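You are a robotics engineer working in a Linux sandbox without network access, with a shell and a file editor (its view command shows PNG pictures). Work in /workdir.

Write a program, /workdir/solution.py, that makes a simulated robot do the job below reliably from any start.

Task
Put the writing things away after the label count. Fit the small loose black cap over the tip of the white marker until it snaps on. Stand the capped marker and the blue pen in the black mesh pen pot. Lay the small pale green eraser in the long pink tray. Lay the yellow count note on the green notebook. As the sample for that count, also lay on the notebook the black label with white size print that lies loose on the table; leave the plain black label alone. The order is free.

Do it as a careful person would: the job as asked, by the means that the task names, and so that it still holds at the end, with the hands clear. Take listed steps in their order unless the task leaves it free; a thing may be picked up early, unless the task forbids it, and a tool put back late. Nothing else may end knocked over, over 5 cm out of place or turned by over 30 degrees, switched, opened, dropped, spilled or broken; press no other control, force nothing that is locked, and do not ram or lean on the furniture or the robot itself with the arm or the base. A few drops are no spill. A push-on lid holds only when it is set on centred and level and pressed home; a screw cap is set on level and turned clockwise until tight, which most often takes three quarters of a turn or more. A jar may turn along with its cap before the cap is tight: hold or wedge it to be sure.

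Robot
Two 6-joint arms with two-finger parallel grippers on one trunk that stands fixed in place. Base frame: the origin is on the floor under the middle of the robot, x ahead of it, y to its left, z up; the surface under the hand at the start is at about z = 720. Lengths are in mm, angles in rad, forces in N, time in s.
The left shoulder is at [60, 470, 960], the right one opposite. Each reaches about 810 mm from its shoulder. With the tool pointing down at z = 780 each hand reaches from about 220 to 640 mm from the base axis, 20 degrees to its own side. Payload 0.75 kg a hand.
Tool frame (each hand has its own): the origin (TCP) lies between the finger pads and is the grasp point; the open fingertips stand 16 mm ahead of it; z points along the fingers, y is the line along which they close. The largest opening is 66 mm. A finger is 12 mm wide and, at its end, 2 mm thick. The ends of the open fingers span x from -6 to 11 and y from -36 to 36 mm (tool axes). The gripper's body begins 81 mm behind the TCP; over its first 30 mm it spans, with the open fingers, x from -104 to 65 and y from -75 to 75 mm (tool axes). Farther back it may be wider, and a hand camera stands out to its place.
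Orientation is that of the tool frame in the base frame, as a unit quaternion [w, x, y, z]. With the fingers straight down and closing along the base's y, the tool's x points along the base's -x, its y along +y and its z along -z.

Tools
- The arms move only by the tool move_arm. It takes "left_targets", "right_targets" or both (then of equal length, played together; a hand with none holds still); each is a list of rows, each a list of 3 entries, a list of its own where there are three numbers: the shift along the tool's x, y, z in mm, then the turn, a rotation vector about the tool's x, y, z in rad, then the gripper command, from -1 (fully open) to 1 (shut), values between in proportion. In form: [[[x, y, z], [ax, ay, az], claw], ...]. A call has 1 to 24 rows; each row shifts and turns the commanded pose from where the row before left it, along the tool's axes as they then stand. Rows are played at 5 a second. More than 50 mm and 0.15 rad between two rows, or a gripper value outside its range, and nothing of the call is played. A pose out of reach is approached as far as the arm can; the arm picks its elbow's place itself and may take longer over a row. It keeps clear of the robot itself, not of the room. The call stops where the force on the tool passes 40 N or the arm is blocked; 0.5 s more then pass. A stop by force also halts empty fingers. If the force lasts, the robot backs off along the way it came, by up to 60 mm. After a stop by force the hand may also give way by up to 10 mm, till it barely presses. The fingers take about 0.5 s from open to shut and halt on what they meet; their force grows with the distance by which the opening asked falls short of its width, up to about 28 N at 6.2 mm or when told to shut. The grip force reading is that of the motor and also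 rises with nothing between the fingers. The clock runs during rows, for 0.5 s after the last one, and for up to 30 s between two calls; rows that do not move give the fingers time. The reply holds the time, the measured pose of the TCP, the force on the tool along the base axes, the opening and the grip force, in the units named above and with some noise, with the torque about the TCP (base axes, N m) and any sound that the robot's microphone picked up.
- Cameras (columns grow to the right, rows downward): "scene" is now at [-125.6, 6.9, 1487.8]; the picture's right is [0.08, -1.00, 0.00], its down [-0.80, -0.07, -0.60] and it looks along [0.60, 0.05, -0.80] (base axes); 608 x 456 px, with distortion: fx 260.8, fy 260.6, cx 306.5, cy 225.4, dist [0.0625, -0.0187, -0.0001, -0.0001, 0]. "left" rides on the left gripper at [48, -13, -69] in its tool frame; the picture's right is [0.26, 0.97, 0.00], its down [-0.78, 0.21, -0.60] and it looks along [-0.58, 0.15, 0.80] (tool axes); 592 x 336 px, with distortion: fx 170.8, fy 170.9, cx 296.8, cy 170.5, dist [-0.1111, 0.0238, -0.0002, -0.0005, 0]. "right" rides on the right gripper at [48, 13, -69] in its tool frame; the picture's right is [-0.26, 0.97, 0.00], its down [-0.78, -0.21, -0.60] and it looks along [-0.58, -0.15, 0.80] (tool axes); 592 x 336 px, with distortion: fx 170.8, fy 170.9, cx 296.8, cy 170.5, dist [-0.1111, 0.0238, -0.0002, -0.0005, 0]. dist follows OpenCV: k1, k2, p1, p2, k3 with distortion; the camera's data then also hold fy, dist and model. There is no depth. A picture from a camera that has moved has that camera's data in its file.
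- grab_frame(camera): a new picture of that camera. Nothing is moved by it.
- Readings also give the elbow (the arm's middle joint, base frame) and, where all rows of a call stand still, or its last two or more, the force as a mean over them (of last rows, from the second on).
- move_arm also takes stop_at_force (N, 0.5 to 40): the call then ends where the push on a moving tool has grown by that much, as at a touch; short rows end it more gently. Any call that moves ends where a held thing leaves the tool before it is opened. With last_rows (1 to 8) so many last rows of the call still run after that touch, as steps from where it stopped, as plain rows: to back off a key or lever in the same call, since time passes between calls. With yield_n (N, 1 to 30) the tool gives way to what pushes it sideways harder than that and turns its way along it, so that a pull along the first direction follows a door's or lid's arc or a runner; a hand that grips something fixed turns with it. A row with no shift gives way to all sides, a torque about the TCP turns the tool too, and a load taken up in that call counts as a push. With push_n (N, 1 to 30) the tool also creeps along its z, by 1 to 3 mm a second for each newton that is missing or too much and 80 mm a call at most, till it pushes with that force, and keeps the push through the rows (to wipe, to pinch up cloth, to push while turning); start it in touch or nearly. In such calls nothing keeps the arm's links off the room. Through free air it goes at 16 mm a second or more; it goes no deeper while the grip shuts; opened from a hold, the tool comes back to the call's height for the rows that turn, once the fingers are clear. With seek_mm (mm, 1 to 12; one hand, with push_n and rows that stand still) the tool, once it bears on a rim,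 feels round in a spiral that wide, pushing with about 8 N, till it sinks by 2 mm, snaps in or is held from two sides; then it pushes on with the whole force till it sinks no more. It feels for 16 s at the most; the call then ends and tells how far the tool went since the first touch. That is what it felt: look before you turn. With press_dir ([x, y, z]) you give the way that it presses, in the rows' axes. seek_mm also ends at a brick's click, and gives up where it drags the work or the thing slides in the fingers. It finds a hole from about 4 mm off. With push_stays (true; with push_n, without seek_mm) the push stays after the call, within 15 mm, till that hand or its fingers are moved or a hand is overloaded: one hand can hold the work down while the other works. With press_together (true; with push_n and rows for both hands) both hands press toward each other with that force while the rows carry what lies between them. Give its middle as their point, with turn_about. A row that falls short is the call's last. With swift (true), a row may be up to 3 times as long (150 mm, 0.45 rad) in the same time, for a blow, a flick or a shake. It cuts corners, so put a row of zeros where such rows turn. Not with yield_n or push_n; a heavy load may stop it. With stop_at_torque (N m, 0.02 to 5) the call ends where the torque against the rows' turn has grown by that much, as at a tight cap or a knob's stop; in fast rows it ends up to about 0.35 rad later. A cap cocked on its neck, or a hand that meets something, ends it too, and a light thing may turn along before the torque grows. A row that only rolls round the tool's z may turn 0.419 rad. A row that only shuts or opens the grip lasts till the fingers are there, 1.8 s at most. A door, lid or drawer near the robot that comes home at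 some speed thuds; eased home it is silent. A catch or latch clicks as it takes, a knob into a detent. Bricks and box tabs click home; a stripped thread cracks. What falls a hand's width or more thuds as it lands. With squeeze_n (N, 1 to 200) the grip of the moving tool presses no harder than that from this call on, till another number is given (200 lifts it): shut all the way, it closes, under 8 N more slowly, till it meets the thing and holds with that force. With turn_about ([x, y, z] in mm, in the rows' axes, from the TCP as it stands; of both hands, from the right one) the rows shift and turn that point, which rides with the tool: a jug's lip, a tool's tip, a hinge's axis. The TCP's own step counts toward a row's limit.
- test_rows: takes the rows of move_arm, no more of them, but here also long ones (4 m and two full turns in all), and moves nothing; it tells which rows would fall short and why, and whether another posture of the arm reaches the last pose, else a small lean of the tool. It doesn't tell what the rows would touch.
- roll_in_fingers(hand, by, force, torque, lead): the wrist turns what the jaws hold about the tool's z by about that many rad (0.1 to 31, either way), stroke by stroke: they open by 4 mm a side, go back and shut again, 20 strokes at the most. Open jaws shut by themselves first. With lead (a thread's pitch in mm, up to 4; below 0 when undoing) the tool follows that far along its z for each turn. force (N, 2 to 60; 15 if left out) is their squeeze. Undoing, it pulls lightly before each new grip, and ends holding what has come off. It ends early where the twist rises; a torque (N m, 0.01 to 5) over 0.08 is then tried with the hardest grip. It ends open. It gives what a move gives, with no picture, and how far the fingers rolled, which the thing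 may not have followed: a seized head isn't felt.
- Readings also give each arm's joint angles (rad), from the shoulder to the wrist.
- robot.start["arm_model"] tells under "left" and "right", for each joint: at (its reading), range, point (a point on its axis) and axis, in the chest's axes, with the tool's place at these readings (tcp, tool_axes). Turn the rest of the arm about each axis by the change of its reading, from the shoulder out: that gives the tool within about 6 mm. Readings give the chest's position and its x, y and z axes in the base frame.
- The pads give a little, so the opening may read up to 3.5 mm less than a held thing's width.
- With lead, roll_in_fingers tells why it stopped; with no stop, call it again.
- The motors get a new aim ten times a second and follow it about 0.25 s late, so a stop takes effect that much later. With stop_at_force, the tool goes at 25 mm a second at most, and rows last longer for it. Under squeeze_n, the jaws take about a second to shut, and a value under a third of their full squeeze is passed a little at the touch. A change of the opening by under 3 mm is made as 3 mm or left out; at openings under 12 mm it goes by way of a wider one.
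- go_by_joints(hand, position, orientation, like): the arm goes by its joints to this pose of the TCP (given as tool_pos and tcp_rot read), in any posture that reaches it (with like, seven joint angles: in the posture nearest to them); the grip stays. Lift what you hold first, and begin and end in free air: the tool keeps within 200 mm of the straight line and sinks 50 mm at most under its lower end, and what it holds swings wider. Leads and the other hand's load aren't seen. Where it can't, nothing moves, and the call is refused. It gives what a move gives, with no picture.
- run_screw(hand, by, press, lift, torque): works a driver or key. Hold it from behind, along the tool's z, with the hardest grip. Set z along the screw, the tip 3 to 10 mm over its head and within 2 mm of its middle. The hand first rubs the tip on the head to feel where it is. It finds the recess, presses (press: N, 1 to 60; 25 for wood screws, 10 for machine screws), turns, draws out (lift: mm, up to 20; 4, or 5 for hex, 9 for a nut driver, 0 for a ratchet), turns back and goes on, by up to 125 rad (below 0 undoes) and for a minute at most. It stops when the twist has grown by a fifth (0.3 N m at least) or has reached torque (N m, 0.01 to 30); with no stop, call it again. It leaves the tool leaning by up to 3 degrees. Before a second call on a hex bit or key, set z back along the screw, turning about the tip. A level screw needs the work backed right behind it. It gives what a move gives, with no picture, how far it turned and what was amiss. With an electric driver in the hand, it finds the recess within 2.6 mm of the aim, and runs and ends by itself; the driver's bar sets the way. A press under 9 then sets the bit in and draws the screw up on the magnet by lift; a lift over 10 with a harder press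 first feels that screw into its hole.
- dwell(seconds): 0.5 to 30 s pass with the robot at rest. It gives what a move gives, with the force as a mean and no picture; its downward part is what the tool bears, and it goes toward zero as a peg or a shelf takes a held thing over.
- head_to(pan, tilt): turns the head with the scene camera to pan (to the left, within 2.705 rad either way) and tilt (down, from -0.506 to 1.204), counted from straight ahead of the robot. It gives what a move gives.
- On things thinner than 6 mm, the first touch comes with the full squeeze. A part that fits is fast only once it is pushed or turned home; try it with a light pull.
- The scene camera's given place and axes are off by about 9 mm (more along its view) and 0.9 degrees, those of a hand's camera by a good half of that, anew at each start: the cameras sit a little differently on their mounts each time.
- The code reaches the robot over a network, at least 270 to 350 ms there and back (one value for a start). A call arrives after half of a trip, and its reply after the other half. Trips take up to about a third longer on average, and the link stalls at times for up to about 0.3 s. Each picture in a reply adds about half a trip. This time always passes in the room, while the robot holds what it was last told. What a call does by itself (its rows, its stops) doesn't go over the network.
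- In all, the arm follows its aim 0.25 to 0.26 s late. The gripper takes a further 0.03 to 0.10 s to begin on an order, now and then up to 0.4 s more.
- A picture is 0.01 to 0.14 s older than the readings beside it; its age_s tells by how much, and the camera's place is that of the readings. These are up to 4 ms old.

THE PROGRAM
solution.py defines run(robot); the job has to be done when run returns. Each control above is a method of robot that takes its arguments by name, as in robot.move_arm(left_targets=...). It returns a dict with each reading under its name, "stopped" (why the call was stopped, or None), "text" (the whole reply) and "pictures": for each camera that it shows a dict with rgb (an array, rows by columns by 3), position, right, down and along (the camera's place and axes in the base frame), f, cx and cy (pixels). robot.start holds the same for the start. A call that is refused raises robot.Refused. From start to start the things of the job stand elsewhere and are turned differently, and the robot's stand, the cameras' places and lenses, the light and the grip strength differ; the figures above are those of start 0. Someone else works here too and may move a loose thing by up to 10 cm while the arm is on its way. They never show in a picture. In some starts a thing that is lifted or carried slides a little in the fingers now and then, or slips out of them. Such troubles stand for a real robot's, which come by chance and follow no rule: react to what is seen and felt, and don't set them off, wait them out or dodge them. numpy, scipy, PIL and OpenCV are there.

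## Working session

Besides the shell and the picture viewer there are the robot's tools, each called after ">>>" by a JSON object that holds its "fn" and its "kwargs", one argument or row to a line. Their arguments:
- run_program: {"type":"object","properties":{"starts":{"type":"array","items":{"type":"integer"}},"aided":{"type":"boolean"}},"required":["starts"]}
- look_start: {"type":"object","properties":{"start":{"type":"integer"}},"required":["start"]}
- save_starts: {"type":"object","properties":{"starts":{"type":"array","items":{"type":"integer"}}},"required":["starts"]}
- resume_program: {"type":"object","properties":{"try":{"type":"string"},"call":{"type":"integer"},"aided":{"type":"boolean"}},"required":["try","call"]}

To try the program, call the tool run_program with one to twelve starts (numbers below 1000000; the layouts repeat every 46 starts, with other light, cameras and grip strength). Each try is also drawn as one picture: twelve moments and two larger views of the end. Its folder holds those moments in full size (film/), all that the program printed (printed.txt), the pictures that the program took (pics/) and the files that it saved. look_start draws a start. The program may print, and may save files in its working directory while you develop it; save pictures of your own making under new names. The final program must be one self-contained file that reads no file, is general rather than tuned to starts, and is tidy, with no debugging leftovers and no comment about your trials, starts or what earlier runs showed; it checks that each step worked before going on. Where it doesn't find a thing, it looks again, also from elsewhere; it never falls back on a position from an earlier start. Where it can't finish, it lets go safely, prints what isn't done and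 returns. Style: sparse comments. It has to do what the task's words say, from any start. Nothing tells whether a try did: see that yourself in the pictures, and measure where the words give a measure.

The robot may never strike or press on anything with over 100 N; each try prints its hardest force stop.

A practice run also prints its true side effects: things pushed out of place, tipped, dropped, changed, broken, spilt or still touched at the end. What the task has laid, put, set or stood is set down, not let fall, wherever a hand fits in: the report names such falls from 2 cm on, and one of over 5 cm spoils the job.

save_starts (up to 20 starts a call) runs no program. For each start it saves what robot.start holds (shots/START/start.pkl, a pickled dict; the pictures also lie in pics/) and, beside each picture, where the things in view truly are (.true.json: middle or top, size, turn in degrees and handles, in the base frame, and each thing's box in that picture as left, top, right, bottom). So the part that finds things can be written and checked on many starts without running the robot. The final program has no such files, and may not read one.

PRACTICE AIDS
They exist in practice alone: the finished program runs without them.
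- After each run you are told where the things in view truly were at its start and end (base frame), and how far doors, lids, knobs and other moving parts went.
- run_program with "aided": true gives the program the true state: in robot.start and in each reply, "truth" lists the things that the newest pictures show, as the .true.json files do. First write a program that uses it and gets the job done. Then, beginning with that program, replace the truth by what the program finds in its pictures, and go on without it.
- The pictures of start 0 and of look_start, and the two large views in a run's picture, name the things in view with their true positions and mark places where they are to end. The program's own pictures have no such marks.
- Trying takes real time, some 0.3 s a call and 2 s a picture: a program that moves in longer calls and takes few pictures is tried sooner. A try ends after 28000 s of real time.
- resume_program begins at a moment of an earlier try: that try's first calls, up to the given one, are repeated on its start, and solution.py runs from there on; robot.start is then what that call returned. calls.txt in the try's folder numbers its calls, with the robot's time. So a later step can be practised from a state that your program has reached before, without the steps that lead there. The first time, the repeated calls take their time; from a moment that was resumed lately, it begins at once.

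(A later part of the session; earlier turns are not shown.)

```bash
cd /workdir; cat src/p6_jobs.py
```

```text
# ---------------------------------------------------------------- the jobs

JOBS = ("eraser", "label", "capped marker", "pen", "note")
SHEETS = {"note": 41.0, "label": 25.0}  # the opening that bows each just enough to hold it
PICK_WIDTH = {"note": 52, "label": 33, "eraser": 32, "pen": 26, "marker": 30, "capped marker": 30, "cap": 34}
ROUND = np.radians(np.arange(0, 360, 30))
SEAT = 54.5  # the middle of the fitted cap, along the marker


def pinch(load):
    """Where the fingers hold a load, in their own frame."""
    return load.along((-4 * Z - load.p) @ load.axis)


def play(load, sideways=1.0):
    """Likely shifts and turns of a load in the fingers."""
    shifts, turns = np.diag((3.0, 0.4 * sideways, 3.0)), np.diag((0.025 * sideways, 0.12, 0.025 * sideways))
    return np.block([[shifts, np.zeros((3, 3))], [np.cross(turns, load.p - pinch(load)), turns]])


def slipped(load, turns, slides=(0,)):
    """The load, swung and slid in the fingers by each of these amounts."""
    grip = pinch(load)
    return [load.at(grip + rot(turn * Y) @ (load.along(slide) - grip), rot(turn * Y) @ load.R)
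            for turn in turns for slide in slides]


class Tidy(Desk):
    """The steps of the job."""

    def __init__(self, robot):
        super().__init__(robot)
        self.done, self.capped, self.printed = set(), False, False
        self.rested, self.nipped, self.sweeps = {}, {kind: [] for kind in SHEETS}, 0

    # -------- taking stock

    def take_stock(self, views=None):
        """Find everything afresh, and note what is where it belongs."""
        views = views or self.sweep()
        before = {kind: thing for kind, thing in self.things.items() if kind not in self.done}
        self.things, self.done = {}, set()
        for kind in FIXTURES:
            self.note(kind, self.find(kind, views, upright=kind == "pot") or before.get(kind))
        if all(not arm.load for arm in self.arms):
            bare, capped = (getattr(self.loose(kind, views), "match", 0) for kind in ("marker", "capped marker"))
            log("bare, capped", bare, capped)
            if max(bare, capped) > 0.85 and abs(bare - capped) > 0.1:
                self.capped = capped > bare
        loose = {}
        for kind in ["pen", "note", "eraser", "label"] + (["capped marker"] if self.capped else ["marker", "cap"]):
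            if all(not arm.load or arm.load.kind != kind for arm in self.arms):
                placed = self.put_away(kind, views)
                loose[kind] = self.loose(kind, views) or (None if placed else self.strayed(kind, views))
                if placed and (not loose[kind] or placed.merit > loose[kind].merit - 0.1):
                    del loose[kind]
                    self.things[kind] = placed
                    self.done.add(kind)
        for kind in sorted(filter(loose.get, loose), key=lambda kind: -loose[kind].merit):
            taken = any(norm(thing.p - loose[kind].p) < 25 for thing in self.things.values())
            self.note(kind, self.loose(kind, views) if taken else loose[kind])
        self.things = {**before, **self.things}

    def note(self, kind, thing):
        if thing:
            self.things[kind] = thing

    def sweep(self):
        self.sweeps += 1
        for arm in self.arms:
            self.park(arm)
        views = [self.look()]
        for arm in self.arms:
            for place in SURVEY:
                with contextlib.suppress(Blocked):
                    self.visit(arm, np.add(place, (0, 0, 45 if arm.load else 30, (0, 20, -20)[self.sweeps % 3], 0, 0)))
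                    views.append(self.look(arm))
            self.park(arm)
        for kind in sorted(self.done):
            if not self.put_away(kind, views):
                views += self.peek(self.things[kind])
        return views

    def peek(self, thing):
        """A close picture of a thing, if a free hand can get over it."""
        over = at_height(thing.p, np.vstack(thing.pieces())[:, 2].max() + 50)
        options = [pose for yaw in ROUND for pose in leaning_grips(over, heading(yaw), (0, 15, 30, -15, -30))]
        for arm in sorted(self.arms, key=lambda arm: norm(over - arm.shoulder)):
            with contextlib.suppress(Blocked):
                if not arm.load:
                    self.travel(arm, *self.choose(arm, options, arm.width, via=[Z]))
                    view = self.look(arm)
                    self.park(arm)
                    return [view]
        return []

    def loose(self, kind, views):
        """The thing, if the views show it on the bare table."""
        found = [self.find(kind, views, upright=upright) for upright in (False, True)[:1 + (kind == "cap")]]
        return max(filter(None, found), key=lambda thing: thing.merit + 0.1 * thing.axis[2], default=None)

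    def strayed(self, kind, views):
        """The thing, if it has come to lie on the notebook. The cover's print can pass for the eraser."""
        thing = "notebook" in self.things and kind != "eraser" and self.on_notebook(kind, views)
        return thing if thing and thing.merit > 0.9 else None

    def put_away(self, kind, views):
        """The thing, if the views show it where it belongs."""
        if kind in ("pen", "capped marker") and "pot" in self.things:
            return self.in_pot(kind, views)
        if kind == "eraser" and "tray" in self.things:
            tray = self.things["tray"]
            thing = self.find(kind, views, around(tray.p, 215), TABLE + 4, ignore=["tray"])
            return thing if thing and np.all(abs((thing.p - tray.p) @ tray.R)[:2] < tray.high[:2] - 7) else None
        if kind in SHEETS and "notebook" in self.things:
            return self.on_notebook(kind, views, Thing(kind, Z).high[0])

    def on_notebook(self, kind, views, margin=0.0):
        book = self.things["notebook"]
        thing = self.find(kind, views, around(book.p, 125), book.bottom + 13, ignore=["notebook"])
        return thing if thing and np.all(abs((thing.p - book.p) @ book.R)[:2] < book.high[:2] - margin) else None

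    def in_pot(self, kind, views):
        """The stick, if its colour shows along a line from the pot's floor to its rim."""
        pot, model = self.things["pot"], Thing(kind, Z)
        colour, part = model.parts[0]
        places = np.linspace(part[:, 0].min() + 8, part[:, 0].max() - 3, 16) - model.low[0]
        rng, best = np.random.default_rng(0), np.zeros((1, 4))
        for spread in (25, 10, 5, 2.5, 1):
            ends = (best[rng.integers(len(best), size=3000)] + rng.normal(0, spread, (3000, 4))).reshape(-1, 2, 2)
            ends /= np.maximum(np.linalg.norm(ends, axis=-1, keepdims=True) / 34, 1)
            feet = at_height(pot.p, TABLE + 4) + np.c_[ends[:, 0], np.zeros(3000)]
            axes = np.c_[ends[:, 1] - ends[:, 0], np.full(3000, 94)]
            axes /= np.linalg.norm(axes, axis=1)[:, None]
            score = top_view(views, feet[:, None] + places[:, None] * axes[:, None], [colour]).mean(1)
            best = ends.reshape(-1, 4)[np.argsort(-score)[:10]]
        k = score.argmax()
        thing = model.at(feet[k] - model.low[0] * axes[k], frame(axes[k], X))
        thing.match = thing.score = float(score[k])
        return thing if score[k] > 0.3 else None

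    def need(self, *kinds):
        for kind in kinds:
            if kind not in self.things:
                raise Trouble(f"the {kind} wasn't found")
        return self.things[kinds[0]]

    def confirm(self, kind, arm):
        del self.things[kind]
        thing = self.put_away(kind, [self.look(arm)])
        if not thing:
            raise Trouble(f"the {kind} isn't seen where it was put")
        self.things[kind] = thing
        self.done.add(kind)

    # -------- picking up and setting down

    def holding(self, arm):
        """A sheet can't be felt, so it counts as held till it has been set down."""
        return arm.load.kind in SHEETS or 4.5 < arm.width < 27

    def pick(self, arm, kind, grips):
        width = PICK_WIDTH[kind]
        self.choose(arm, grips(self.need(kind)), width, [kind], alone=True)
        self.park(arm.partner)
        for _ in range(3):
            if self.grasp(arm, kind, *self.approach(arm, kind, grips, width)):
                return
            log("missed", kind)
            self.doubt += 1
        raise Trouble(f"the {kind} wasn't gripped")

    def grasp(self, arm, kind, p, R):
        """Close on a thing and lift it. Tells whether it came along."""
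        self.lower(arm, p, R)
        if kind in SHEETS:
            self.touch_down(arm, p, R)
            self.nip(arm, SHEETS[kind] - 1.5 * min(len(self.nipped[kind]), 3))
            self.nipped[kind].append(R[:, 1])
        else:
            arm.fingers(0)
        thing = self.things.pop(kind)
        self.rested[kind] = thing.R
        arm.hold(thing)
        if kind not in SHEETS:  # the fingers have centred it and turned it square
            load = arm.load
            turn = turn_onto(load.axis, load.axis * ([1, 0, 1] if abs(load.axis[1]) < 0.7 else [0, 1, 0]))
            arm.load = load.at(turn @ load.p * [1, 0, 1], turn @ load.R)
        arm.lift_off()
        if kind == "note":  # it arches upward and can take a little more; the label would sag
            self.nip(arm, SHEETS[kind] - 2.5)
        above = p + (46 if kind in SHEETS else 30) * Z
        why = arm.line(above, R, step=10) and arm.line(above, R, step=10)
        if self.between_fingers(arm) if kind in SHEETS else self.holding(arm):
            self.check(arm, why)
            return True
        self.check(arm, arm.line(p + 5 * Z, R, step=10))
        self.things[kind], arm.load = thing, None
        arm.fingers(PICK_WIDTH[kind], steps=3)
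        arm.resync()
        arm.line(p + 30 * Z, R)
        return False

    def nip(self, arm, opening):
        """Close to an opening and stay there; the gripper would make up an overshoot by a step of 3 mm."""
        for _ in range(2):
            if arm.width > opening + 2:
                arm.fingers(opening, steps=2 if arm.width > opening + 6 else 1)
        arm.opening = min(opening, arm.width)

    def between_fingers(self, arm):
        p, R = arm.pose()
        view = arm.look()
        view.clear[:] = 1
        zone = p + corners((-7, -4, -1), (-3, 0, 3), (0, -3, -6))[None] @ R.T
        share = top_view([view], zone, [arm.load.colour]).mean()
        log("share", share)
        return share > 0.2

    def touch_down(self, arm, p, R):
        """Rest both fingertips on the table; one that hovers by half a millimetre would miss a sheet's edge."""
        arm.settle(2.0, roll=0.005)
        arm.press(-7 * Z)
        for _ in range(5):
            roll = arm.pose()[1][2, 1]
            log("roll", np.degrees(roll), arm.pose()[0] - p)
            if abs(roll) * arm.width < 0.2:
                break
            R = R @ rot(0.8 * roll * X)
            arm.line(p, R, push=-7 * Z)

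    def release_width(self, arm):
        if arm.load.kind in SHEETS:
            return 2 * arm.load.high[0] + 8
        return min(arm.width + (20 if abs(arm.load.axis[2]) > 0.9 else 11), OPEN)

    def set_down(self, arm, targets, onto=None, rise=35.0):
        """Carry the load to the best of some targets, look at what it goes onto, and let it go there."""
        def options():
            for cost, target in targets():
                p, R = arm.pose_for(target)
                yield cost + 6 * np.arccos(-R[2, 2]), p, R

        kind, width = arm.load.kind, self.release_width(arm)
        for _ in range(5):
            p, R = self.choose(arm, options(), width, [onto], [rise * Z])
            self.travel(arm, p + rise * Z, R)
            if onto:
                old, load, views = self.things[onto], arm.load, [self.look(arm)]
                if not self.holding(arm):
                    raise Trouble(f"the {kind} slipped out")
                moved = self.refind(onto, views)
                if onto == "pot":
                    self.sight_load(arm, views)
                if moved > (25 if onto == "notebook" else 8):
                    continue
                p, R = arm.pose_for(load.at(p + R @ load.p + self.things[onto].p - old.p, R @ load.R))
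            if onto == "pot":  # its foot passes the rim in the middle
                foot = p + R @ arm.load.along(arm.load.low[0])
                for height in (106, 75):
                    self.check(arm, arm.line(p + level(self.things[onto].p - foot) + height * Z, R, step=12))
                    arm.settle(2.0, tries=2)
            self.check(arm, arm.line(p + 9 * Z, R, step=14))
            if onto != "pot" or self.things[onto].fit([self.look(arm)]).match > 0.33:
                break
            self.check(arm, arm.line(p + rise * Z, R, step=14))
        else:
            raise Trouble(f"the {onto} keeps moving")
        arm.settle(1.5, tries=2)
        self.check(arm, arm.line(p, R, step=4, push=0 * Z))
        if onto == "pot":
            self.feel_floor(arm, p, R)
        self.things[kind], arm.load = arm.held(), None
        arm.fingers(width, steps=3)
        arm.lift_off()
        arm.line(p + 55 * Z, R, step=14)

    def feel_floor(self, arm, p, R):
        """Go on along the fingers till the load stands, then take the push off it."""
        aims, start = [arm.aim], arm.pose()[0]
        for depth in range(3, 22, 3):
            self.check(arm, arm.line(p + depth * R[:, 2], R, push=0 * Z))
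            aims.append(arm.aim)
            log("floor", depth, (arm.pose()[0] - start) @ R[:, 2])
            if (arm.pose()[0] - start) @ R[:, 2] < depth - 4:
                break
        arm.send(aims[-2:-1] * 2)
        arm.resync()

    def sight_load(self, arm, views):
        """See how the load really sits in the fingers; it may have slid or swung."""
        load, views = arm.load, [view.within(*view.hands[arm]) for view in views]

        def best(guesses):
            return max((guess.fit(views, play(load), (9, 6, 4, 2.5)) for guess in guesses),
                       key=lambda fit: fit.match - 0.15 * norm(fit.axis - load.axis) - 0.002 * norm(fit.p - load.p))

        fit = best(slipped(load, (0, -0.15, 0.15)))
        if fit.match < 0.6:
            fit = best(slipped(load, np.linspace(-1.2, 1.2, 13), (0, -10, 10)))
        if fit.match < 0.3:
            raise Trouble(f"the {load.kind} isn't seen in the fingers")
        arm.load = fit
        return fit.match

    def spots(self, step=20):
        return grid(max(self.near + 60, 240), self.back - 40, -330, 330, step).reshape(-1, 3)

    def gap(self, points, ignore=()):
        """Room on the table around these points."""
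        return np.min([thing.distance(points + 2 * Z) for thing in self.obstacles(ignore)], 0)

    def lay_down(self, arm, for_arm=None, tilts=(0,)):
        """Set the load on a free part of the table, within easy reach of an arm."""
        kind, for_arm = arm.load.kind, for_arm or arm
        spots = self.spots()

        def targets():
            for turn, tilt in itertools.product(ROUND, tilts):
                thing = arm.load.at(np.zeros(3), rot(turn * Z) @ self.rested[kind] @ rot(-tilt * Y))
< truncated lines 321-501 >
...       stick, across = self.left.held(), self.left.pose()[1][:, 2]
        for roll in np.r_[ROUND, ROUND + 0.26]:
            p, R = self.right.pose_for(self.right.load.at(stick.along(place), stick.R @ rot(roll * X)))
            if R[2, 2] < -0.45:
                yield 5 * (1 - abs(R[:, 1] @ across)) + 2 * R[2, 2], p, R

    def meet(self, place, width):
        """Hold the stick out, and bring the right hand's load onto its axis short of a place."""
        left, right = self.arms
        if abs(right.load.axis[2]) > 0.7:
            slopes_and_rolls = (1.0, 0), (1.4, 0)
        else:  # a cap that is held across needs the hands at right angles around the stick
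            slopes_and_rolls = (0.25, -0.75), (0.25, 0.75)
        x = max((self.near + self.back) / 2 - 20, 320)
        places = list(itertools.product(((x, 20, 855), (x, 70, 885), (x + 40, 20, 900), (x - 30, -20, 930)),
                                        (0, 0.4, -0.4), slopes_and_rolls))
        if self.doubt:
            self.dice.shuffle(places)
        for end, turn, (slope, wish) in places:
            axis, options = rot(turn * Z) @ unit([0, -1, slope]), []
            fingers = rot(wish * axis) @ frame(axis, -Z)[:, 2]
            for roll in np.r_[ROUND, ROUND + 0.26]:
                p, R = left.pose_for(left.load.at(end - left.load.high[0] * axis, frame(axis, Z) @ rot(roll * X)))
                if R[2, 2] < -0.4:
                    options.append((8 * norm(R[:, 2] - fingers), p, R))
            with contextlib.suppress(Blocked):
                self.park(right)
                self.travel(left, *self.choose(left, options, OPEN * 0.6, via=[-20 * axis]))
                left.settle(2.0, tries=1)
                self.sight_load(left, [self.look(left)])
                axis = left.held().axis
                p, R = self.choose(right, self.right_poses(place), width, via=[80 * axis], bare=True)
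                self.travel(right, p + 80 * axis, R)
                return
        raise Blocked("the hands find no place to meet")

    def on_axis(self, place):
        """The pose that puts the right hand's load on the stick's axis at a place, keeping its roll."""
        stick, load = self.left.held(), self.right.held(self.right.goal)
        return self.right.pose_for(load.at(stick.along(place), turn_onto(load.axis, stick.axis) @ load.R))

    def line_up(self, place, step=12.0):
        self.check(self.right, self.right.line(*self.on_axis(place), step=step))

    def look_between(self):
        """Both hands' pictures of the front end of the left hand's stick."""
        stick = self.left.held()
        return [self.look(arm, stick.along(stick.high[0])) for arm in self.arms]

    def move_both(self, aims, steps=1):
        rows = {arm.side + "_targets": arm.rows([*np.linspace(arm.aim, aim, steps + 1)[1:], aim], [0] * (steps + 1))
                for arm, aim in zip(self.arms, aims)}
        reply = self.robot.move_arm(**rows)
        for arm, aim in zip(self.arms, aims):
            arm.take(reply)
            arm.aim = arm.q.copy() if reply["stopped"] else aim
            arm.adrift |= bool(reply["stopped"])
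            arm.resync()
        return reply["stopped"]

    def fit_both(self, views, marker, cap):
        """Fit both loads at once, with what the arms' readings disagree by. Blur changes how thick each looks."""
        plays = 0.5 * play(marker), 0.5 * play(cap, 0.05)

        def loads(x):
            return marker.moved(x[:6] @ plays[0]), cap.moved(x[6:12] @ plays[1])

        def shown(x):
            pairs = []
            for view, (arm, load, girth) in itertools.product(views, zip(self.arms, loads(x), 1 + 0.05 * x[15:])):
                p, R = view.hands[arm]
                shift = 0 if arm is view.arm else 2 * arm.sign * x[12:15]
                pairs.append((view, load.at(p + R @ load.p + shift, R @ load.R * [1, girth, girth])))
            return pairs

        x, match = fit_outlines(shown, 17, (9, 6, 4, 2.5))
        return match, *loads(x), 2 * x[12:15]

    def sight_both(self, views):
        """The best fit from several guesses, first for the marker and then for the cap."""
        marker, cap = self.left.load, self.right.load

        def merit(fit):
            return fit[0] - 0.001 * norm(fit[2].p - cap.p) - 0.03 * norm(fit[2].axis - cap.axis)

        best = max((self.fit_both(views, guess, cap) for guess in slipped(marker, np.linspace(-0.24, 0.24, 7))), key=merit)
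        for guesses in slipped(cap, (0, -0.2, 0.2), (0, -6, 6)), slipped(cap, (-0.5, 0.5, -0.8, 0.8), (0, -8, 8)):
            best = max(best, *(self.fit_both(views, best[1], guess) for guess in guesses), key=merit)
            if best[0] > 0.75:
                break
        match, marker, self.right.load, shift = best
        self.left.load = marker.at(marker.p + shift @ self.left.pose()[1])
        log("both", match, shift)

    def aim_cap(self):
        """See from both hands where tip and mouth are. The cap stands aside, or it would hide the tip."""
        left, right = self.arms
        views = []
        for place, aside in ((38, 32), (29, 22)):
            p, R = self.on_axis(SEAT + place)
            away = -frame(left.held().axis, R[:, 0] + R[:, 2])[:, 2]
            options = [(aside - shift, p + shift * away, R) for shift in (aside, 17)]
            options.append((40, *self.on_axis(SEAT + 40)))
            p, R = self.choose(right, options, right.width, via=[Z], bare=True)
            self.check(right, right.line(p, R, step=12, rest=2))
            views += self.look_between()
        for arm in self.arms:
            if not self.holding(arm):
                raise Trouble(f"the {arm.load.kind} slipped out")
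        self.sight_both(views)
        log("aimed", left.load.p, left.load.axis * 100, right.load.p, right.load.axis * 100)

    def to_go(self, joints=(None, None)):
        """Where the cap's mouth is, from where it has to be: along the marker, and twice across it."""
        marker, cap = (arm.held(q) for arm, q in zip(self.arms, joints))
        return marker.R.T @ (cap.along(cap.low[0]) - marker.along(SEAT + cap.low[0]))

    def close_in(self, distance, steer=True):
        """Move the cap along the marker. Only the wrists steer, as the big joints jump when they turn back."""
        left, right = self.arms
        joints, step = np.r_[left.q, right.q], np.zeros(12)
        step[6:] = np.linalg.solve(right.jacobian(right.q), np.r_[-distance * left.held().axis, 0, 0, 0])
        if steer:
            off = self.to_go()[1:]
            J = np.array([self.to_go((joints + 1e-4 * d).reshape(2, 6))[1:] - off for d in np.eye(12)]).T / 1e-4
            pair = max(map(list, itertools.combinations((3, 4, 9, 10), 2)), key=lambda k: abs(np.linalg.det(J[:, k])))
            step[pair] -= np.clip(0.7 * np.linalg.solve(J[:, pair], off), -0.03, 0.03)
        self.check(right, self.move_both([left.aim + step[:6], right.aim + step[6:]]))

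    def slide_cap_on(self):
        """Bring the cap over the tip as far as it goes without force. Tells how far it still has to go."""
        self.line_up(SEAT + 68)
        depths, waits = [], 6
        for _ in range(45):
            depth, off = self.to_go()[0], norm(self.to_go()[1:])
            log("in", 0, depth, off, self.right.snapped)
            stuck = len(depths) > 1 and depths[-2] - depth < 2
            if self.right.snapped or stuck or depth < 3 or depth < 22 and off > 4.5:
                break
            if 29 < depth < 37 and off > 0.9 and waits:
                waits -= 1
                self.close_in(0)
            else:
                depths += [depth] if depth < 32 else []
                self.close_in(8 if depth > 46 else 3, steer=depth > 17)
        return self.to_go()[0]

    def press_cap(self):
        """Both hands push, harder and harder, till the snap is heard."""
        axis, neutral = self.left.held().axis, [arm.aim for arm in self.arms]

        def press(force):
            return self.move_both([aim + arm.leaning(arm.sign * force * axis, aim)
                                   for arm, aim in zip(self.arms, neutral)], steps=3)

        for force in range(4, 23, 3):
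            if press(force):
                return
            log("push", force, self.to_go()[0], norm(self.to_go()[1:]), self.right.snapped)
            if self.right.snapped or self.to_go()[0] < -7:
                break
        press(2)

    def try_cap(self):
        """Tells whether the cap snapped on. If the tip meets the rim, it is tried higher and lower."""
        left, right = self.arms
        self.meet(SEAT, right.width)
        self.aim_cap()
        marker, right.snapped = left.load, False
        for aside in (0, 3, -3):
            left.load = marker.at(marker.p + aside * frame(marker.axis, Z)[:, 2])
            depth = self.slide_cap_on()
            if depth < 11 and not right.snapped:
                self.press_cap()
            if right.snapped:
                return True
            self.line_up(self.to_go()[0] + SEAT + 20, step=4)
            if depth < 22:
                break
        self.line_up(SEAT + 60)
        return False

    def cap_marker(self):
        left, right = self.arms
        self.need("marker", "cap")
        self.fetch(left, "marker", self.offering_grips)
        self.fetch(right, "cap", self.cap_grips)
        for _ in range(3):
            if self.try_cap():
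                break
            self.doubt += 1
            if abs(right.load.axis[2]) < 0.7:  # it was lying, so either end may be the open one
                self.park(left)
                self.lay_down(right)
                self.things["cap"] = self.things["cap"].end_for_end()
                self.fetch(right, "cap", self.cap_grips)
        else:
            raise Trouble("the cap doesn't snap on")
        self.capped, self.rested["capped marker"] = True, self.rested["marker"]
        left.load = Thing("capped marker", left.load.p, left.load.R)
        if abs(right.load.axis[2]) > 0.9:
            right.hold(left.held())
            self.withdraw(left)
        else:
            self.withdraw(right)

    def withdraw(self, arm):
        """Let go of what the other hand holds too."""
        arm.load = None
        arm.fingers(40)
        arm.resync()
        p, R = arm.pose()
        self.check(arm, arm.line(p - 60 * R[:, 2], R, step=12))

    def hand_over(self):
        """The right hand takes the stick by its front end, in line with the fingers."""
        left, right = self.arms
        right.load, right.opening = left.load.at((left.load.high[0] - 20) * Z, frame(-Z, X)), 34
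        try:
            self.meet(0, 34)
            for place in (44, 30):
                self.line_up(place)
                right.settle(1.0, slack=left.held().axis)
                self.sight_load(left, self.look_between())
            self.line_up(0, step=8)
            right.settle(0.8, slack=left.held().axis)
            right.fingers(0)
            if not self.holding(right) or not self.holding(left):
                raise Trouble(f"the {left.load.kind} wasn't handed over")
        except (Trouble, self.robot.Refused):
            self.withdraw(right)
            raise
        right.hold(left.held())
        self.withdraw(left)

    def stick(self, kind):
        left, right = self.arms

        def targets():
            """Poses in which it leans on the rim already."""
            pot, load = self.things["pot"], right.load
            others = [self.things[name] for name in self.done & {"pen", "capped marker"}]
            for way, roll in itertools.product(map(heading, ROUND), ROUND):
                foot, axis = at_height(pot.p, TABLE + 3) + (16 - load.high[1]) * way, unit(Z + 0.2 * way)
                thing = load.at(foot - load.low[0] * axis, frame(axis, way) @ rot(roll * X))
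                shaft = np.linspace(foot, thing.along(load.high[0]), 8)
                crowding = sum(30 * ramp(other.distance(shaft).min(), 30, 5) + 5 * way @ unit(level(other.axis))
                               for other in others)
                yield crowding + 2 * abs(right.pose_for(thing)[1][:, 1] @ way), thing

        self.need("pot")
        if kind == "capped marker" and not self.capped:
            self.cap_marker()
        if not right.load:
            if not left.load:
                self.fetch(left, kind, self.offering_grips)
            self.hand_over()
        self.sight_load(right, [self.look(arm) for arm in self.arms])
        self.park(left)
        self.set_down(right, targets, "pot", rise=150)
        self.confirm(kind, right)

    # -------- the whole job

    def recover(self, tilts=(0,)):
        """Free both hands and bring them clear."""
        for arm in self.arms[::-1]:
            with contextlib.suppress(Trouble, self.robot.Refused):
                arm.resync()
                if arm.load and not self.holding(arm):
                    arm.load = None
                if not arm.load:
                    arm.fingers(max(arm.width, 30))
                if arm.pose()[0][2] < TABLE + 30:
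                    arm.lift_off()
                    arm.line(arm.pose()[0] + 35 * Z)
        for arm in self.arms[::-1]:
            with contextlib.suppress(Trouble, self.robot.Refused):
                if arm.load:
                    self.lay_down(arm, tilts=tilts)

    def left_to_do(self):
        return [job for job in JOBS if job not in self.done]

    def work(self):
        tries = collections.Counter()
        self.take_stock(self.survey())
        while self.left_to_do():
            held = [arm.load.kind if arm.load.kind in JOBS else "capped marker" for arm in self.arms if arm.load]
            job = min(held or self.left_to_do(), key=lambda job: tries[job] // 2)
            if tries[job] >= 10:
                break
            log("job", job)
            self.doubt = min(tries[job], 4)
            tries[job] += 1
            try:
                if job == "eraser":
                    self.eraser()
                elif job in SHEETS:
                    self.sheet(job)
                else:
                    self.stick(job)
            except (Trouble, self.robot.Refused) as trouble:
                print(f"{job}: {trouble}")
                if isinstance(trouble, Blocked):  # another job may make room
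                    tries[job] += 1
                self.recover()
            with contextlib.suppress(Trouble, self.robot.Refused):
                self.take_stock()


def log(*words):
    pass


def run(robot):
    tidy = Tidy(robot)
    try:
        tidy.work()
    except (Trouble, robot.Refused) as trouble:
        print("Stopped:", trouble)
    tidy.recover(tilts=(0, 0.5, 0.8, 1.2))
    for arm in tidy.arms:
        with contextlib.suppress(Trouble, robot.Refused):
            tidy.park(arm)
    print("Not done: " + ", ".join(tidy.left_to_do()) if tidy.left_to_do() else "Everything is put away.")
```

```bash
cd /workdir; sed -n 312,505p src/p6_jobs.py
```

```text
    def lay_down(self, arm, for_arm=None, tilts=(0,)):
        """Set the load on a free part of the table, within easy reach of an arm."""
        kind, for_arm = arm.load.kind, for_arm or arm
        spots = self.spots()

        def targets():
            for turn, tilt in itertools.product(ROUND, tilts):
                thing = arm.load.at(np.zeros(3), rot(turn * Z) @ self.rested[kind] @ rot(-tilt * Y))
                ends = np.linspace(-1, 1, 7)[:, None, None] * thing.high[0] * level(thing.axis)
                gaps = self.gap(spots + ends).min(0)
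                far = np.linalg.norm(spots - at_height(for_arm.shoulder, TABLE), axis=1)
                costs = 8 * ramp(gaps, 50, 15) + 0.15 * np.maximum(far - 530, 0) + 5 * ramp(spots[:, 0], 300, 240)
                costs += 0.005 * np.linalg.norm(spots - arm.pose()[0], axis=1) + 1 - np.cos(turn) + 40 * tilt
                height = (4 if kind in SHEETS else 0.5) - thing.bottom
                for k in np.flatnonzero(gaps > 12):
                    yield costs[k], thing.at(spots[k] + height * Z)

        self.set_down(arm, targets)
        thing = self.things[kind]
        model = resting(kind, upright=thing.upright)
        self.things[kind] = model.at(at_height(thing.p, model.p[2]), rot(bearing(thing.axis) * Z) @ model.R)

    def cross_grips(self, thing, places=(0,), pitches=range(-40, 41, 10), rolls=(0, 8, -8, 15, -15),
                    skews=range(-30, 31, 15)):
        """Grips across a lying thing. A skew grip turns it as the fingers shut, which needs room."""
        others = [other for other in self.things.values() if other.kind not in (thing.kind, *SHEETS)]
        for place, skew in itertools.product(places, np.radians(skews)):
            p = at_height(thing.along(place), thing.bottom + max(1.7, thing.high[2] - 4.2))
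            shaft = p + np.linspace(thing.low[0] - place, thing.high[0] - place, 9)[:, None] * (rot(skew * Z) @ thing.axis)
            if not skew or all(other.distance(shaft).min() > 12 for other in others):
                for cost, p, R in leaning_grips(p, rot(skew * Z) @ thing.R[:, 1], pitches, rolls):
                    yield cost + 0.08 * abs(place) + 20 * abs(skew), p, R

    def any_grips(self, thing):
        if thing.kind == "cap" and thing.upright:
            yield from self.cap_grips(thing)
        elif thing.kind == "eraser":
            yield from self.cross_grips(thing)
            for cost, p, R in self.cross_grips(thing.at(thing.p, rot(np.pi / 2 * Z) @ thing.R)):
                yield cost + 6, p, R
        else:
            yield from self.cross_grips(thing, np.linspace(-0.45, 0.45, 5) * thing.high[0])

    def fetch(self, arm, kind, grips):
        """Pick a thing up; if that is too awkward, one hand first moves it to a better place."""
        for _ in range(2):
            with contextlib.suppress(Blocked):
                return self.pick(arm, kind, grips)
            thing = self.need(kind)
            for mover in sorted(self.arms, key=lambda arm: norm(thing.p - arm.shoulder)):
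                with contextlib.suppress(Blocked):
                    if not mover.load:
                        self.pick(mover, kind, self.any_grips)
                        break
            else:
                break
            self.lay_down(mover, arm)
        self.pick(arm, kind, grips)

    # -------- eraser

    def eraser(self):
        def targets():
            tray = self.things["tray"]
            rested = self.rested["eraser"]
            for place, turn, tilt in itertools.product(np.arange(-180, 181, 20), ROUND, (0, 0.15, -0.15)):
                R = rot((bearing(tray.axis) - bearing(rested[:, 0]) + turn) * Z) @ rested
                p = at_height(tray.along(place), TABLE + 8.5 + 9 * abs(tilt))
                yield (3 * abs(np.sin(turn)) + 20 * abs(tilt) + 0.003 * norm(p - self.right.pose()[0]),
                       self.right.load.at(p, rot(tilt * tray.axis) @ R))

        self.need("eraser", "tray")
        self.fetch(self.right, "eraser", self.any_grips)
        self.set_down(self.right, targets, "tray")
        self.confirm("eraser", self.right)

    # -------- note and label

    def bow_grips(self, sheet):
        """Grips on two opposite edges. Bowed one way and then the other, paper would crumple."""
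        ways = sheet.R.T[:2 if sheet.kind == "note" else 1]
        if self.nipped[sheet.kind]:
            ways = [max(ways, key=lambda way: abs(way @ self.nipped[sheet.kind][-1]))]
        for way in ways:
            yield from leaning_grips(at_height(sheet.p, sheet.bottom + 2), way, [0])

    def approach(self, arm, kind, *args, **options):
        pose = super().approach(arm, kind, *args, **options)
        if kind == "label" and not self.printed:
            label = self.things.pop(kind)
            face = label.p + grid(-11, 11.5, -4.5, 5, 0.5, 0) @ label.R.T
            blue = self.last_view.sample(face, self.last_view.light)[..., 2]
            self.printed = np.percentile(blue, 97) > 1.35 * np.median(blue)
            if not self.printed:
                self.leave.append(label)
                raise Trouble("this label is the plain one")
            self.things[kind] = label
        return pose

    def slide(self, kind):
        """Slide a sheet with the fingertips toward where the left hand can take it."""
        sheet = self.things[kind]
        size, width = sheet.high[0] + 4, round(sheet.high[0] * 0.8)
        room = self.clearance(self.left, 2 * size, [kind], alone=True)

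        def awkward(p):
            gap = max(room(p, R) for cost, p, R in self.bow_grips(sheet.at(p)) if cost == 0)
            return max(0, norm(level(p - self.left.shoulder)) - 550) + 3 * np.clip(25 - gap, 0, 35)

        def touches(sheet):
            for yaw, lean in itertools.product(ROUND, (0, 10, 20, 30, -10, -20, -30)):
                p, closing = at_height(sheet.p, TABLE + 2.5), rot(yaw * Z) @ sheet.axis
                for cost, p, R in leaning_grips(p, closing, [lean], both_ways=False):
                    yield cost + abs(np.sin(yaw)), p, R

        goals = self.spots()
        goals = goals[np.linalg.norm(goals - sheet.p, axis=1) < 260]
        ways = np.linspace(at_height(sheet.p, TABLE), goals, 20)[3:]
        goals = goals[self.gap(ways, [kind]).min(0) > min(size + 8, self.gap(sheet.p, [kind]) - 2)]
        now = awkward(sheet.p)
        ranked = sorted((awkward(p) + 0.08 * norm(p - sheet.p), k) for k, p in enumerate(goals))
        arms = sorted(self.arms, key=lambda arm: norm(sheet.p - arm.shoulder))
        for (cost, k), arm in itertools.product(ranked[:12] + ranked[12::5], arms):
            shift = level(goals[k] - sheet.p)
            if cost > now - 8:
                break
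            try:
                self.choose(arm, touches(sheet), width, [kind], (42 * Z, shift), alone=True)
            except Blocked:
                continue
            self.park(arm.partner)
            p, R = self.approach(arm, kind, touches, width, via=[shift])
            if norm(self.things[kind].p - sheet.p) < 10:
                self.lower(arm, p, R)
                arm.press(-7 * Z)
                self.check(arm, arm.line(p + shift - Z, R, step=9, push=-7 * Z))
                self.things[kind] = self.things[kind].at(self.things[kind].p + level(arm.pose()[0] - p))
                arm.lift_off()
                arm.line(p + shift + 42 * Z, R)
                self.refind(kind, [self.look(arm)])
            return
        raise Blocked(f"there is no way to slide the {kind}")

    def sheet(self, kind):
        def targets():
            book, load = self.things["notebook"], self.left.load
            for x, y in itertools.product(np.arange(-36, 37, 18), np.arange(-60, 61, 20)):
                p = at_height(book.p + book.R @ [x, y, 0], book.bottom + 13 + 5)
                apart = self.gap(p, [kind, "notebook"]) - load.high[0]
                for turn in ROUND:
                    yield (0.02 * np.hypot(x, y) + 20 * ramp(apart, 30, 0) + 1 - np.cos(turn),
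                           load.at(p, rot(turn * Z) @ self.rested[kind]))

        sheet = self.need(kind, "notebook")
        if self.gap(sheet.p, ["notebook", *SHEETS]) < sheet.high[1] - 3:
            raise Blocked(f"something lies on the {kind}")
        for _ in range(5):
            with contextlib.suppress(Blocked):
                self.pick(self.left, kind, self.bow_grips)
                break
            self.slide(kind)
        else:
            raise Trouble(f"the {kind} didn't slide")
        self.set_down(self.left, targets, "notebook")
        self.confirm(kind, self.left)
        self.printed = False

    # -------- marker and pen

    def offering_grips(self, stick):
        """Grips that leave the stick's front end free and in sight of the hand's camera."""
        for back in (46, 52):
            for cost, p, R in self.cross_grips(stick, [stick.high[0] - back], (0, 10, -10, 20, -20), (0, 8, -8), [0]):
                if R[:, 0] @ stick.axis > 0 and R[:, 2] @ stick.axis > -0.25:
                    yield cost + 0.2 * (back - 46) - 4 * R[:, 2] @ stick.axis, p, R

    def cap_grips(self, cap):
        if abs(cap.axis[2]) < 0.9:
            for cost, p, R in self.cross_grips(cap, [3], range(-30, 31, 10), skews=(0, 15, -15)):
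                if R[:, 0] @ cap.axis < 0 and R[:, 2] @ cap.axis < 0.1:  # its mouth is ahead, in sight of the camera
                    yield cost + 14 * R[:, 2] @ cap.axis, p, R
            return
        for yaw, pitch, roll in itertools.product(ROUND, (0, 8, -8, 16, -16, 24, -24), (0, 6, -6)):
            for cost, p, R in leaning_grips(cap.p, heading(yaw), [pitch], [roll], both_ways=False):
                yield cost + 5 * np.cos(yaw) ** 2, cap.p + 1.5 * Z, R

    def right_poses(self, place):
        """Poses of the right hand with its load on the axis of the left hand's stick."""
        stick, across = self.left.held(), self.left.pose()[1][:, 2]
        for roll in np.r_[ROUND, ROUND + 0.26]:
            p, R = self.right.pose_for(self.right.load.at(stick.along(place), stick.R @ rot(roll * X)))
            if R[2, 2] < -0.45:
                yield 5 * (1 - abs(R[:, 1] @ across)) + 2 * R[2, 2], p, R
```

```bash
cd /workdir; cat src/p5_desk.py; cat /tmp/er.py
```

```text
# ---------------------------------------------------------------- the desk

DECK = box((-200, 182), (-600, 600), (600, 845))  # the robot's own, with the margin that it keeps
# fingertip position, then yaw, lean and its bearing in degrees, for the left hand; the right one mirrors it
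SURVEY = [(300, 250, 870, 0, 0, 0), (380, 100, 870, -50, 10, -50), (300, 40, 860, -110, 25, -80),
          (330, 0, 870, 60, 10, -70), (380, 60, 860, 100, 35, -60), (290, 160, 900, 50, 15, 100),
          (400, 150, 870, -10, 0, 0)]
PARK = (240, 470, 960, 0, 0, 0)


def station(arm, place):
    mirror = np.array([1, arm.sign, 1, arm.sign, 1, arm.sign])
    return (mirror * place)[:3].astype(float), downward(*np.radians(mirror * place)[3:])


def around(p, within):
    return np.repeat(p[:2], 2) + within * np.array([-1, 1, -1, 1])


def best_views(views, thing, count=4):
    def sight(view):
        seen = view.sees(np.vstack(thing.pieces())[None]).mean()
        return (0.1 + seen) * (view.p[2] - TABLE) / norm(view.p - thing.p) ** 2
    return sorted(views, key=sight)[-count:]


class Desk:
    """What lies where, and how the hands get about."""

    def __init__(self, robot):
        self.robot = robot
        self.arms = self.left, self.right = Arm(robot, "left"), Arm(robot, "right")
        self.left.partner, self.right.partner = self.right, self.left
        self.things, self.fixed, self.leave = {}, [DECK], []
        self.doubt, self.dice = 0.0, np.random.default_rng(0)  # to vary the choices after a failure
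        self.near = self.back = self.end = self.head = self.last_view = None

    def look(self, arm=None, focus=None):
        """A picture in which the robot is masked; with a focus, only its parts that could hide that point."""
        view = arm.look() if arm else View(self.robot.grab_frame(camera="scene")["pictures"]["scene"])
        if not arm and self.head:
            view.p, view.R = self.head
        self.mask(view, arm, np.inf if focus is None else norm(focus - view.p) + 25)
        view.hands = {each: each.pose() for each in self.arms}
        self.last_view = view
        return view

    def mask(self, view, arm, depth=np.inf):
        view.hide([corners((x, x + 60), (y, y + 60), (833,)) for x in (-20, 40, 100) for y in range(-600, 600, 60)])
        view.hide([piece for other in self.arms if other is not arm for piece in other.pieces()
                   if norm(piece.mean(0) - view.p) < depth])

    def swing(self, arm, place):
        arm.follow(arm.between(arm.goal, arm.solve(*station(arm, place))), rest=2)

    def survey(self):
        """Calibrate on the table, and learn where it ends and where the clutter begins."""
        self.robot.head_to(pan=0.0, tilt=0.98)
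        for arm in self.arms:
            arm.anchor()
            arm.opening = OPEN
            self.swing(arm, PARK)
        views = [self.look()]
        for arm in self.arms:
            own = []
            for place in SURVEY:
                self.swing(arm, place)
                own.append(arm.look())
            self.swing(arm, PARK)
            fit_mount(arm, own)
            for view in own:
                arm.locate(view)
                self.mask(view, arm)
            views += own
        calibrate(self.arms, views)
        self.head = views[0].p, views[0].R
        self.measure(views)
        return views

    def measure(self, views):
        points = grid(120, 720, -520, 200, 4)
        wood = np.median(top_view(views, points, ["wood"]), 1) > 0.5
        _, labels, stats, _ = cv2.connectedComponentsWithStats(np.uint8(top_view(views, points, ["teal"]) > 0.5))
        if len(stats) < 2 or not wood.any():
            raise Trouble("the table wasn't recognised")
        mat = points[labels == 1 + stats[1:, 4].argmax()]
        self.near = points[wood.argmax(), 0, 0]
        self.back = min(np.percentile(mat[:, 0], 2), self.near + 325)
        strip = grid(self.near + 20, self.back, 200, 640, 4)
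        bare = np.mean(top_view(views, strip, ["wood", "green"]) > 0.5, 0) > 0.25
        self.end = strip[0, np.flatnonzero(np.r_[True, bare[1:]])[-1], 1]
        self.fence(np.percentile(mat[:, 1], 98))

    def fence(self, left):
        """Keep out of the tubs and bags that stand behind and beside the cutting mat."""
        self.fixed += [box((self.back + 10, 1100), (left + 220, 600), (TABLE, TABLE + 74)),
                       box((self.back + 75, 1100), (-900, 600), (TABLE, TABLE + 74)),
                       box((self.back + 30, 1100), (-900, left - 130), (TABLE, TABLE + 103)),
                       box((self.back + 110, 1100), (-900, left - 40), (TABLE, TABLE + 280))]

    def obstacles(self, ignore=()):
        return self.fixed + [thing for name, thing in self.things.items() if name not in ignore]

    def clearance(self, arm, width, ignore=(), alone=False, bare=False):
        """A function that tells the room around the hand and its load at a pose."""
        obstacles, other = [thing for thing in self.obstacles(ignore) if thing.high[2] > 1], arm.partner
        p, R = station(other, PARK) if alone else other.pose()
        partner = cKDTree(p + hand_points(round(other.width)) @ R.T)
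        hand = hand_points(round(width))
        upper = np.flatnonzero(hand[:, 2] < -25)
        if arm.load and not bare:
            ends = np.vstack(arm.load.pieces())
            hand = np.vstack([hand, ends[::3], np.linspace(arm.load.along(arm.load.low[0]),
                                                           arm.load.along(arm.load.high[0]), 12)])

        def room(p, R):
            points = p + hand @ R.T
            return min(points[upper, 2].min() - TABLE, partner.query(points, distance_upper_bound=60)[0].min() - 8,
                       *(thing.distance(points).min() for thing in obstacles))
        return room

    def choose(self, arm, options, width, ignore=(), via=(45 * Z,), **how):
        """Of (cost, position, orientation) the cheapest that has reach and room, also when shifted by via."""
        room, best = self.clearance(arm, width, ignore, **how), (np.inf, None)
        options = [(cost + self.doubt * self.dice.random(), p, R) for cost, p, R in options]
        for cost, p, R in sorted(options, key=lambda option: option[0]):
            if cost > best[0]:
                break
            if norm(level(p - 216 * R[:, 2] - arm.shoulder)) > 600:
                continue
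            q = arm.solve(p, R)
            if q is None or any(arm.solve(p + shift, R, q) is None for shift in via):
                continue
            gap = min(room(p + t * shift, R) for shift in via for t in np.linspace(0, 1, 2 + int(norm(shift) / 25)))
            cost += 12 * ramp(gap, 18, 3) ** 2 + 4 * ramp(q[1], 1.06, 1.16) + 3 * ramp(q[4], 0.5, 0.2)
            cost += 4 * ramp(abs(q[5]), 2.6, 3.0) + 8 * ramp(abs(q[3]), 1.8, 2.6)
            if gap > 3 and cost < best[0]:
                best = cost, (p, R)
        if best[1] is None:
            raise Blocked(f"no room or reach for the {arm.side} hand")
        return best[1]

    def travel(self, arm, p, R, ignore=(), **options):
        """Go to a pose by the lowest way that has room."""
        goal = arm.solve(np.asarray(p, float), R)
        if goal is None:
            raise Blocked(f"the {arm.side} hand can't reach")
        room = self.clearance(arm, max(arm.opening, arm.width), ignore)

        def raised(q, z):
            p, R = arm.pose(q)
            inward = unit(level(arm.shoulder - p))
            paths = (arm.straight(at_height(p + pull * inward, max(z, p[2])), R, 30, q) for pull in (0, 30, 70, 120))
            return next(filter(None, paths), [q])

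        def margin(path):
            poses = [arm.pose(q) for q in path]
            return min(min(room(p, R), arm.held(q).bottom - TABLE + 10 if arm.load else 99)
                       for (p, R), q in zip(poses, path))

        ways = []
        for z in TABLE + np.array([40, 70, 110, 150, 190, 240, 290]):
            up, down = raised(arm.goal, z), raised(goal, z)[::-1]
            across = arm.between(up[-1], down[0])
            ways.append((margin(across), len(ways), up + up[-1:] + across + down + [goal]))
            if ways[-1][0] > 22:
                break
        gap, _, path = max(ways)
        if gap < 3:
            raise Blocked(f"no free way for the {arm.side} hand")
        self.check(arm, arm.follow(path, **options))

    def check(self, arm, why=None):
        if why:
            raise Trouble(f"the {arm.side} arm stopped: {why}")

    def visit(self, arm, place):
        p, R = station(arm, place)
        if self.clearance(arm, max(arm.opening, arm.width))(p, R) < 15:
            raise Blocked(f"no room for the {arm.side} hand")
        self.travel(arm, p, R)

    def park(self, arm):
        if norm(arm.pose()[0] - station(arm, PARK)[0]) > 30:
            self.visit(arm, PARK)
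        if arm.adrift:
            arm.anchor()

    def find(self, kind, views, area=None, floor=TABLE, upright=False, ignore=()):
        """The best fit of a thing in an area of the bare table or another floor, or None."""
        model = resting(kind, floor, upright)
        zone = np.array([self.near + 12, self.back + 50, -620, self.end - 10])
        if area is not None:
            zone = np.c_[np.maximum(zone[::2], area[::2]), np.minimum(zone[1::2], area[1::2])].ravel()
        ignore = (kind, *ignore) + (() if kind in ("label", "cap") else ("note",))
        others = self.leave + [thing for name, thing in self.things.items() if name not in ignore]
        fits = []
        for score, guess in search(model, views, zone, 4 if kind in FIXTURES else 2, others):
            if score > 0.1:
                fits.append(guess.fit_either_way(best_views(views, guess)))
                fits[-1].score = score
        return max((fit for fit in fits if fit.merit > (0.55 if kind in FIXTURES else 0.68)),
                   key=lambda fit: fit.merit, default=None)

    def refind(self, kind, views, within=125):
        """Look for a thing around where it was. Tells how far it has moved."""
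        old = self.things[kind]
        new = old.fit(views)
        if new.match < 0.75:
            found = self.find(kind, views, around(old.p, within), old.bottom, old.upright)
            if found and found.axis @ old.axis < 0:  # a close view of a part can't tell the ends apart
                found = found.end_for_end().fit(views)
            if found and (found.match > new.match + 0.08 or new.match < 0.45):
                new = found
            elif new.match < 0.45:
                raise Trouble(f"the {kind} isn't where it was")
        self.things[kind] = new
        return norm(new.p - old.p) + 0.5 * new.high[0] * norm(new.axis - old.axis)

    def approach(self, arm, kind, grips, width, rise=42.0, via=()):
        """Bring the open fingers over a thing, and return the pose for the grip."""
        for _ in range(4):
            old = self.things[kind]
            p, R = self.choose(arm, grips(old), width, [kind], (rise * Z, *via))
            arm.opening = width
            self.travel(arm, p + rise * Z, R)
            if self.refind(kind, [self.look(arm)]) < 7:
                new = self.things[kind]
                turn = new.R @ old.R.T
                return new.p + turn @ (p - old.p), turn @ R
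        raise Trouble(f"the {kind} keeps moving")

    def lower(self, arm, p, R, last=9.0):
        self.check(arm, arm.line(p + last * Z, R, step=12))
        arm.settle(1.0)
        self.check(arm, arm.line(p, R, step=4))
        arm.settle(1.0, tries=2)
        if arm.pose()[0][2] > p[2] + 4:
            raise Trouble(f"something is under the {arm.side} hand")


def leaning_grips(p, closing, pitches, rolls=(0,), both_ways=True):
    """Options for fingertips just over p that close along a level direction."""
    for flip, pitch, roll in itertools.product((1, -1) if both_ways else (1,), np.radians(pitches), np.radians(rolls)):
        R = frame(flip * np.cross(closing, -Z), -Z) @ rot(roll * X) @ rot(pitch * Y)
        low_corner = -7 * R[2, 0] * level(R[:, 0]) - 5 * (abs(np.sin(pitch)) + abs(np.sin(roll))) * Z
        yield 6 * abs(pitch) + 25 * abs(roll), p - low_corner, R


import sys; sys.path.insert(0,'/workdir/dev')
from fake import *
def case(n,p,yaw):
    d=setup(n); e=d.things['eraser']; d.things['eraser']=e=e.at(at_height(p,e.p[2]),rot(np.radians(yaw)*Z)); return d,e
d,e=case(28,(202.5,-264.5),53)
a=d.right; room=d.clearance(a,32,['eraser'],alone=True); out=[]
for yaw in range(0,360,10):
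  for pitch in range(-60,61,5):
    for roll in(0,8,-8,15,-15,25,-25):
        (c,p,R),=leaning_grips(at_height(e.p,TABLE+1.7),heading(np.radians(yaw)),[pitch],[roll],False)
        g=room(p,R)
        if g>0:
            g2=min(g,room(p+22*Z,R),room(p+45*Z,R)); q=a.solve(p,R)
            out.append((round(g2,1),round(g,1),yaw,pitch,roll,q is not None))
out.sort(reverse=True); print(len(out)); print(*[o for o in out if o[-1]][:25],sep='\n'); print(out[:8])
```

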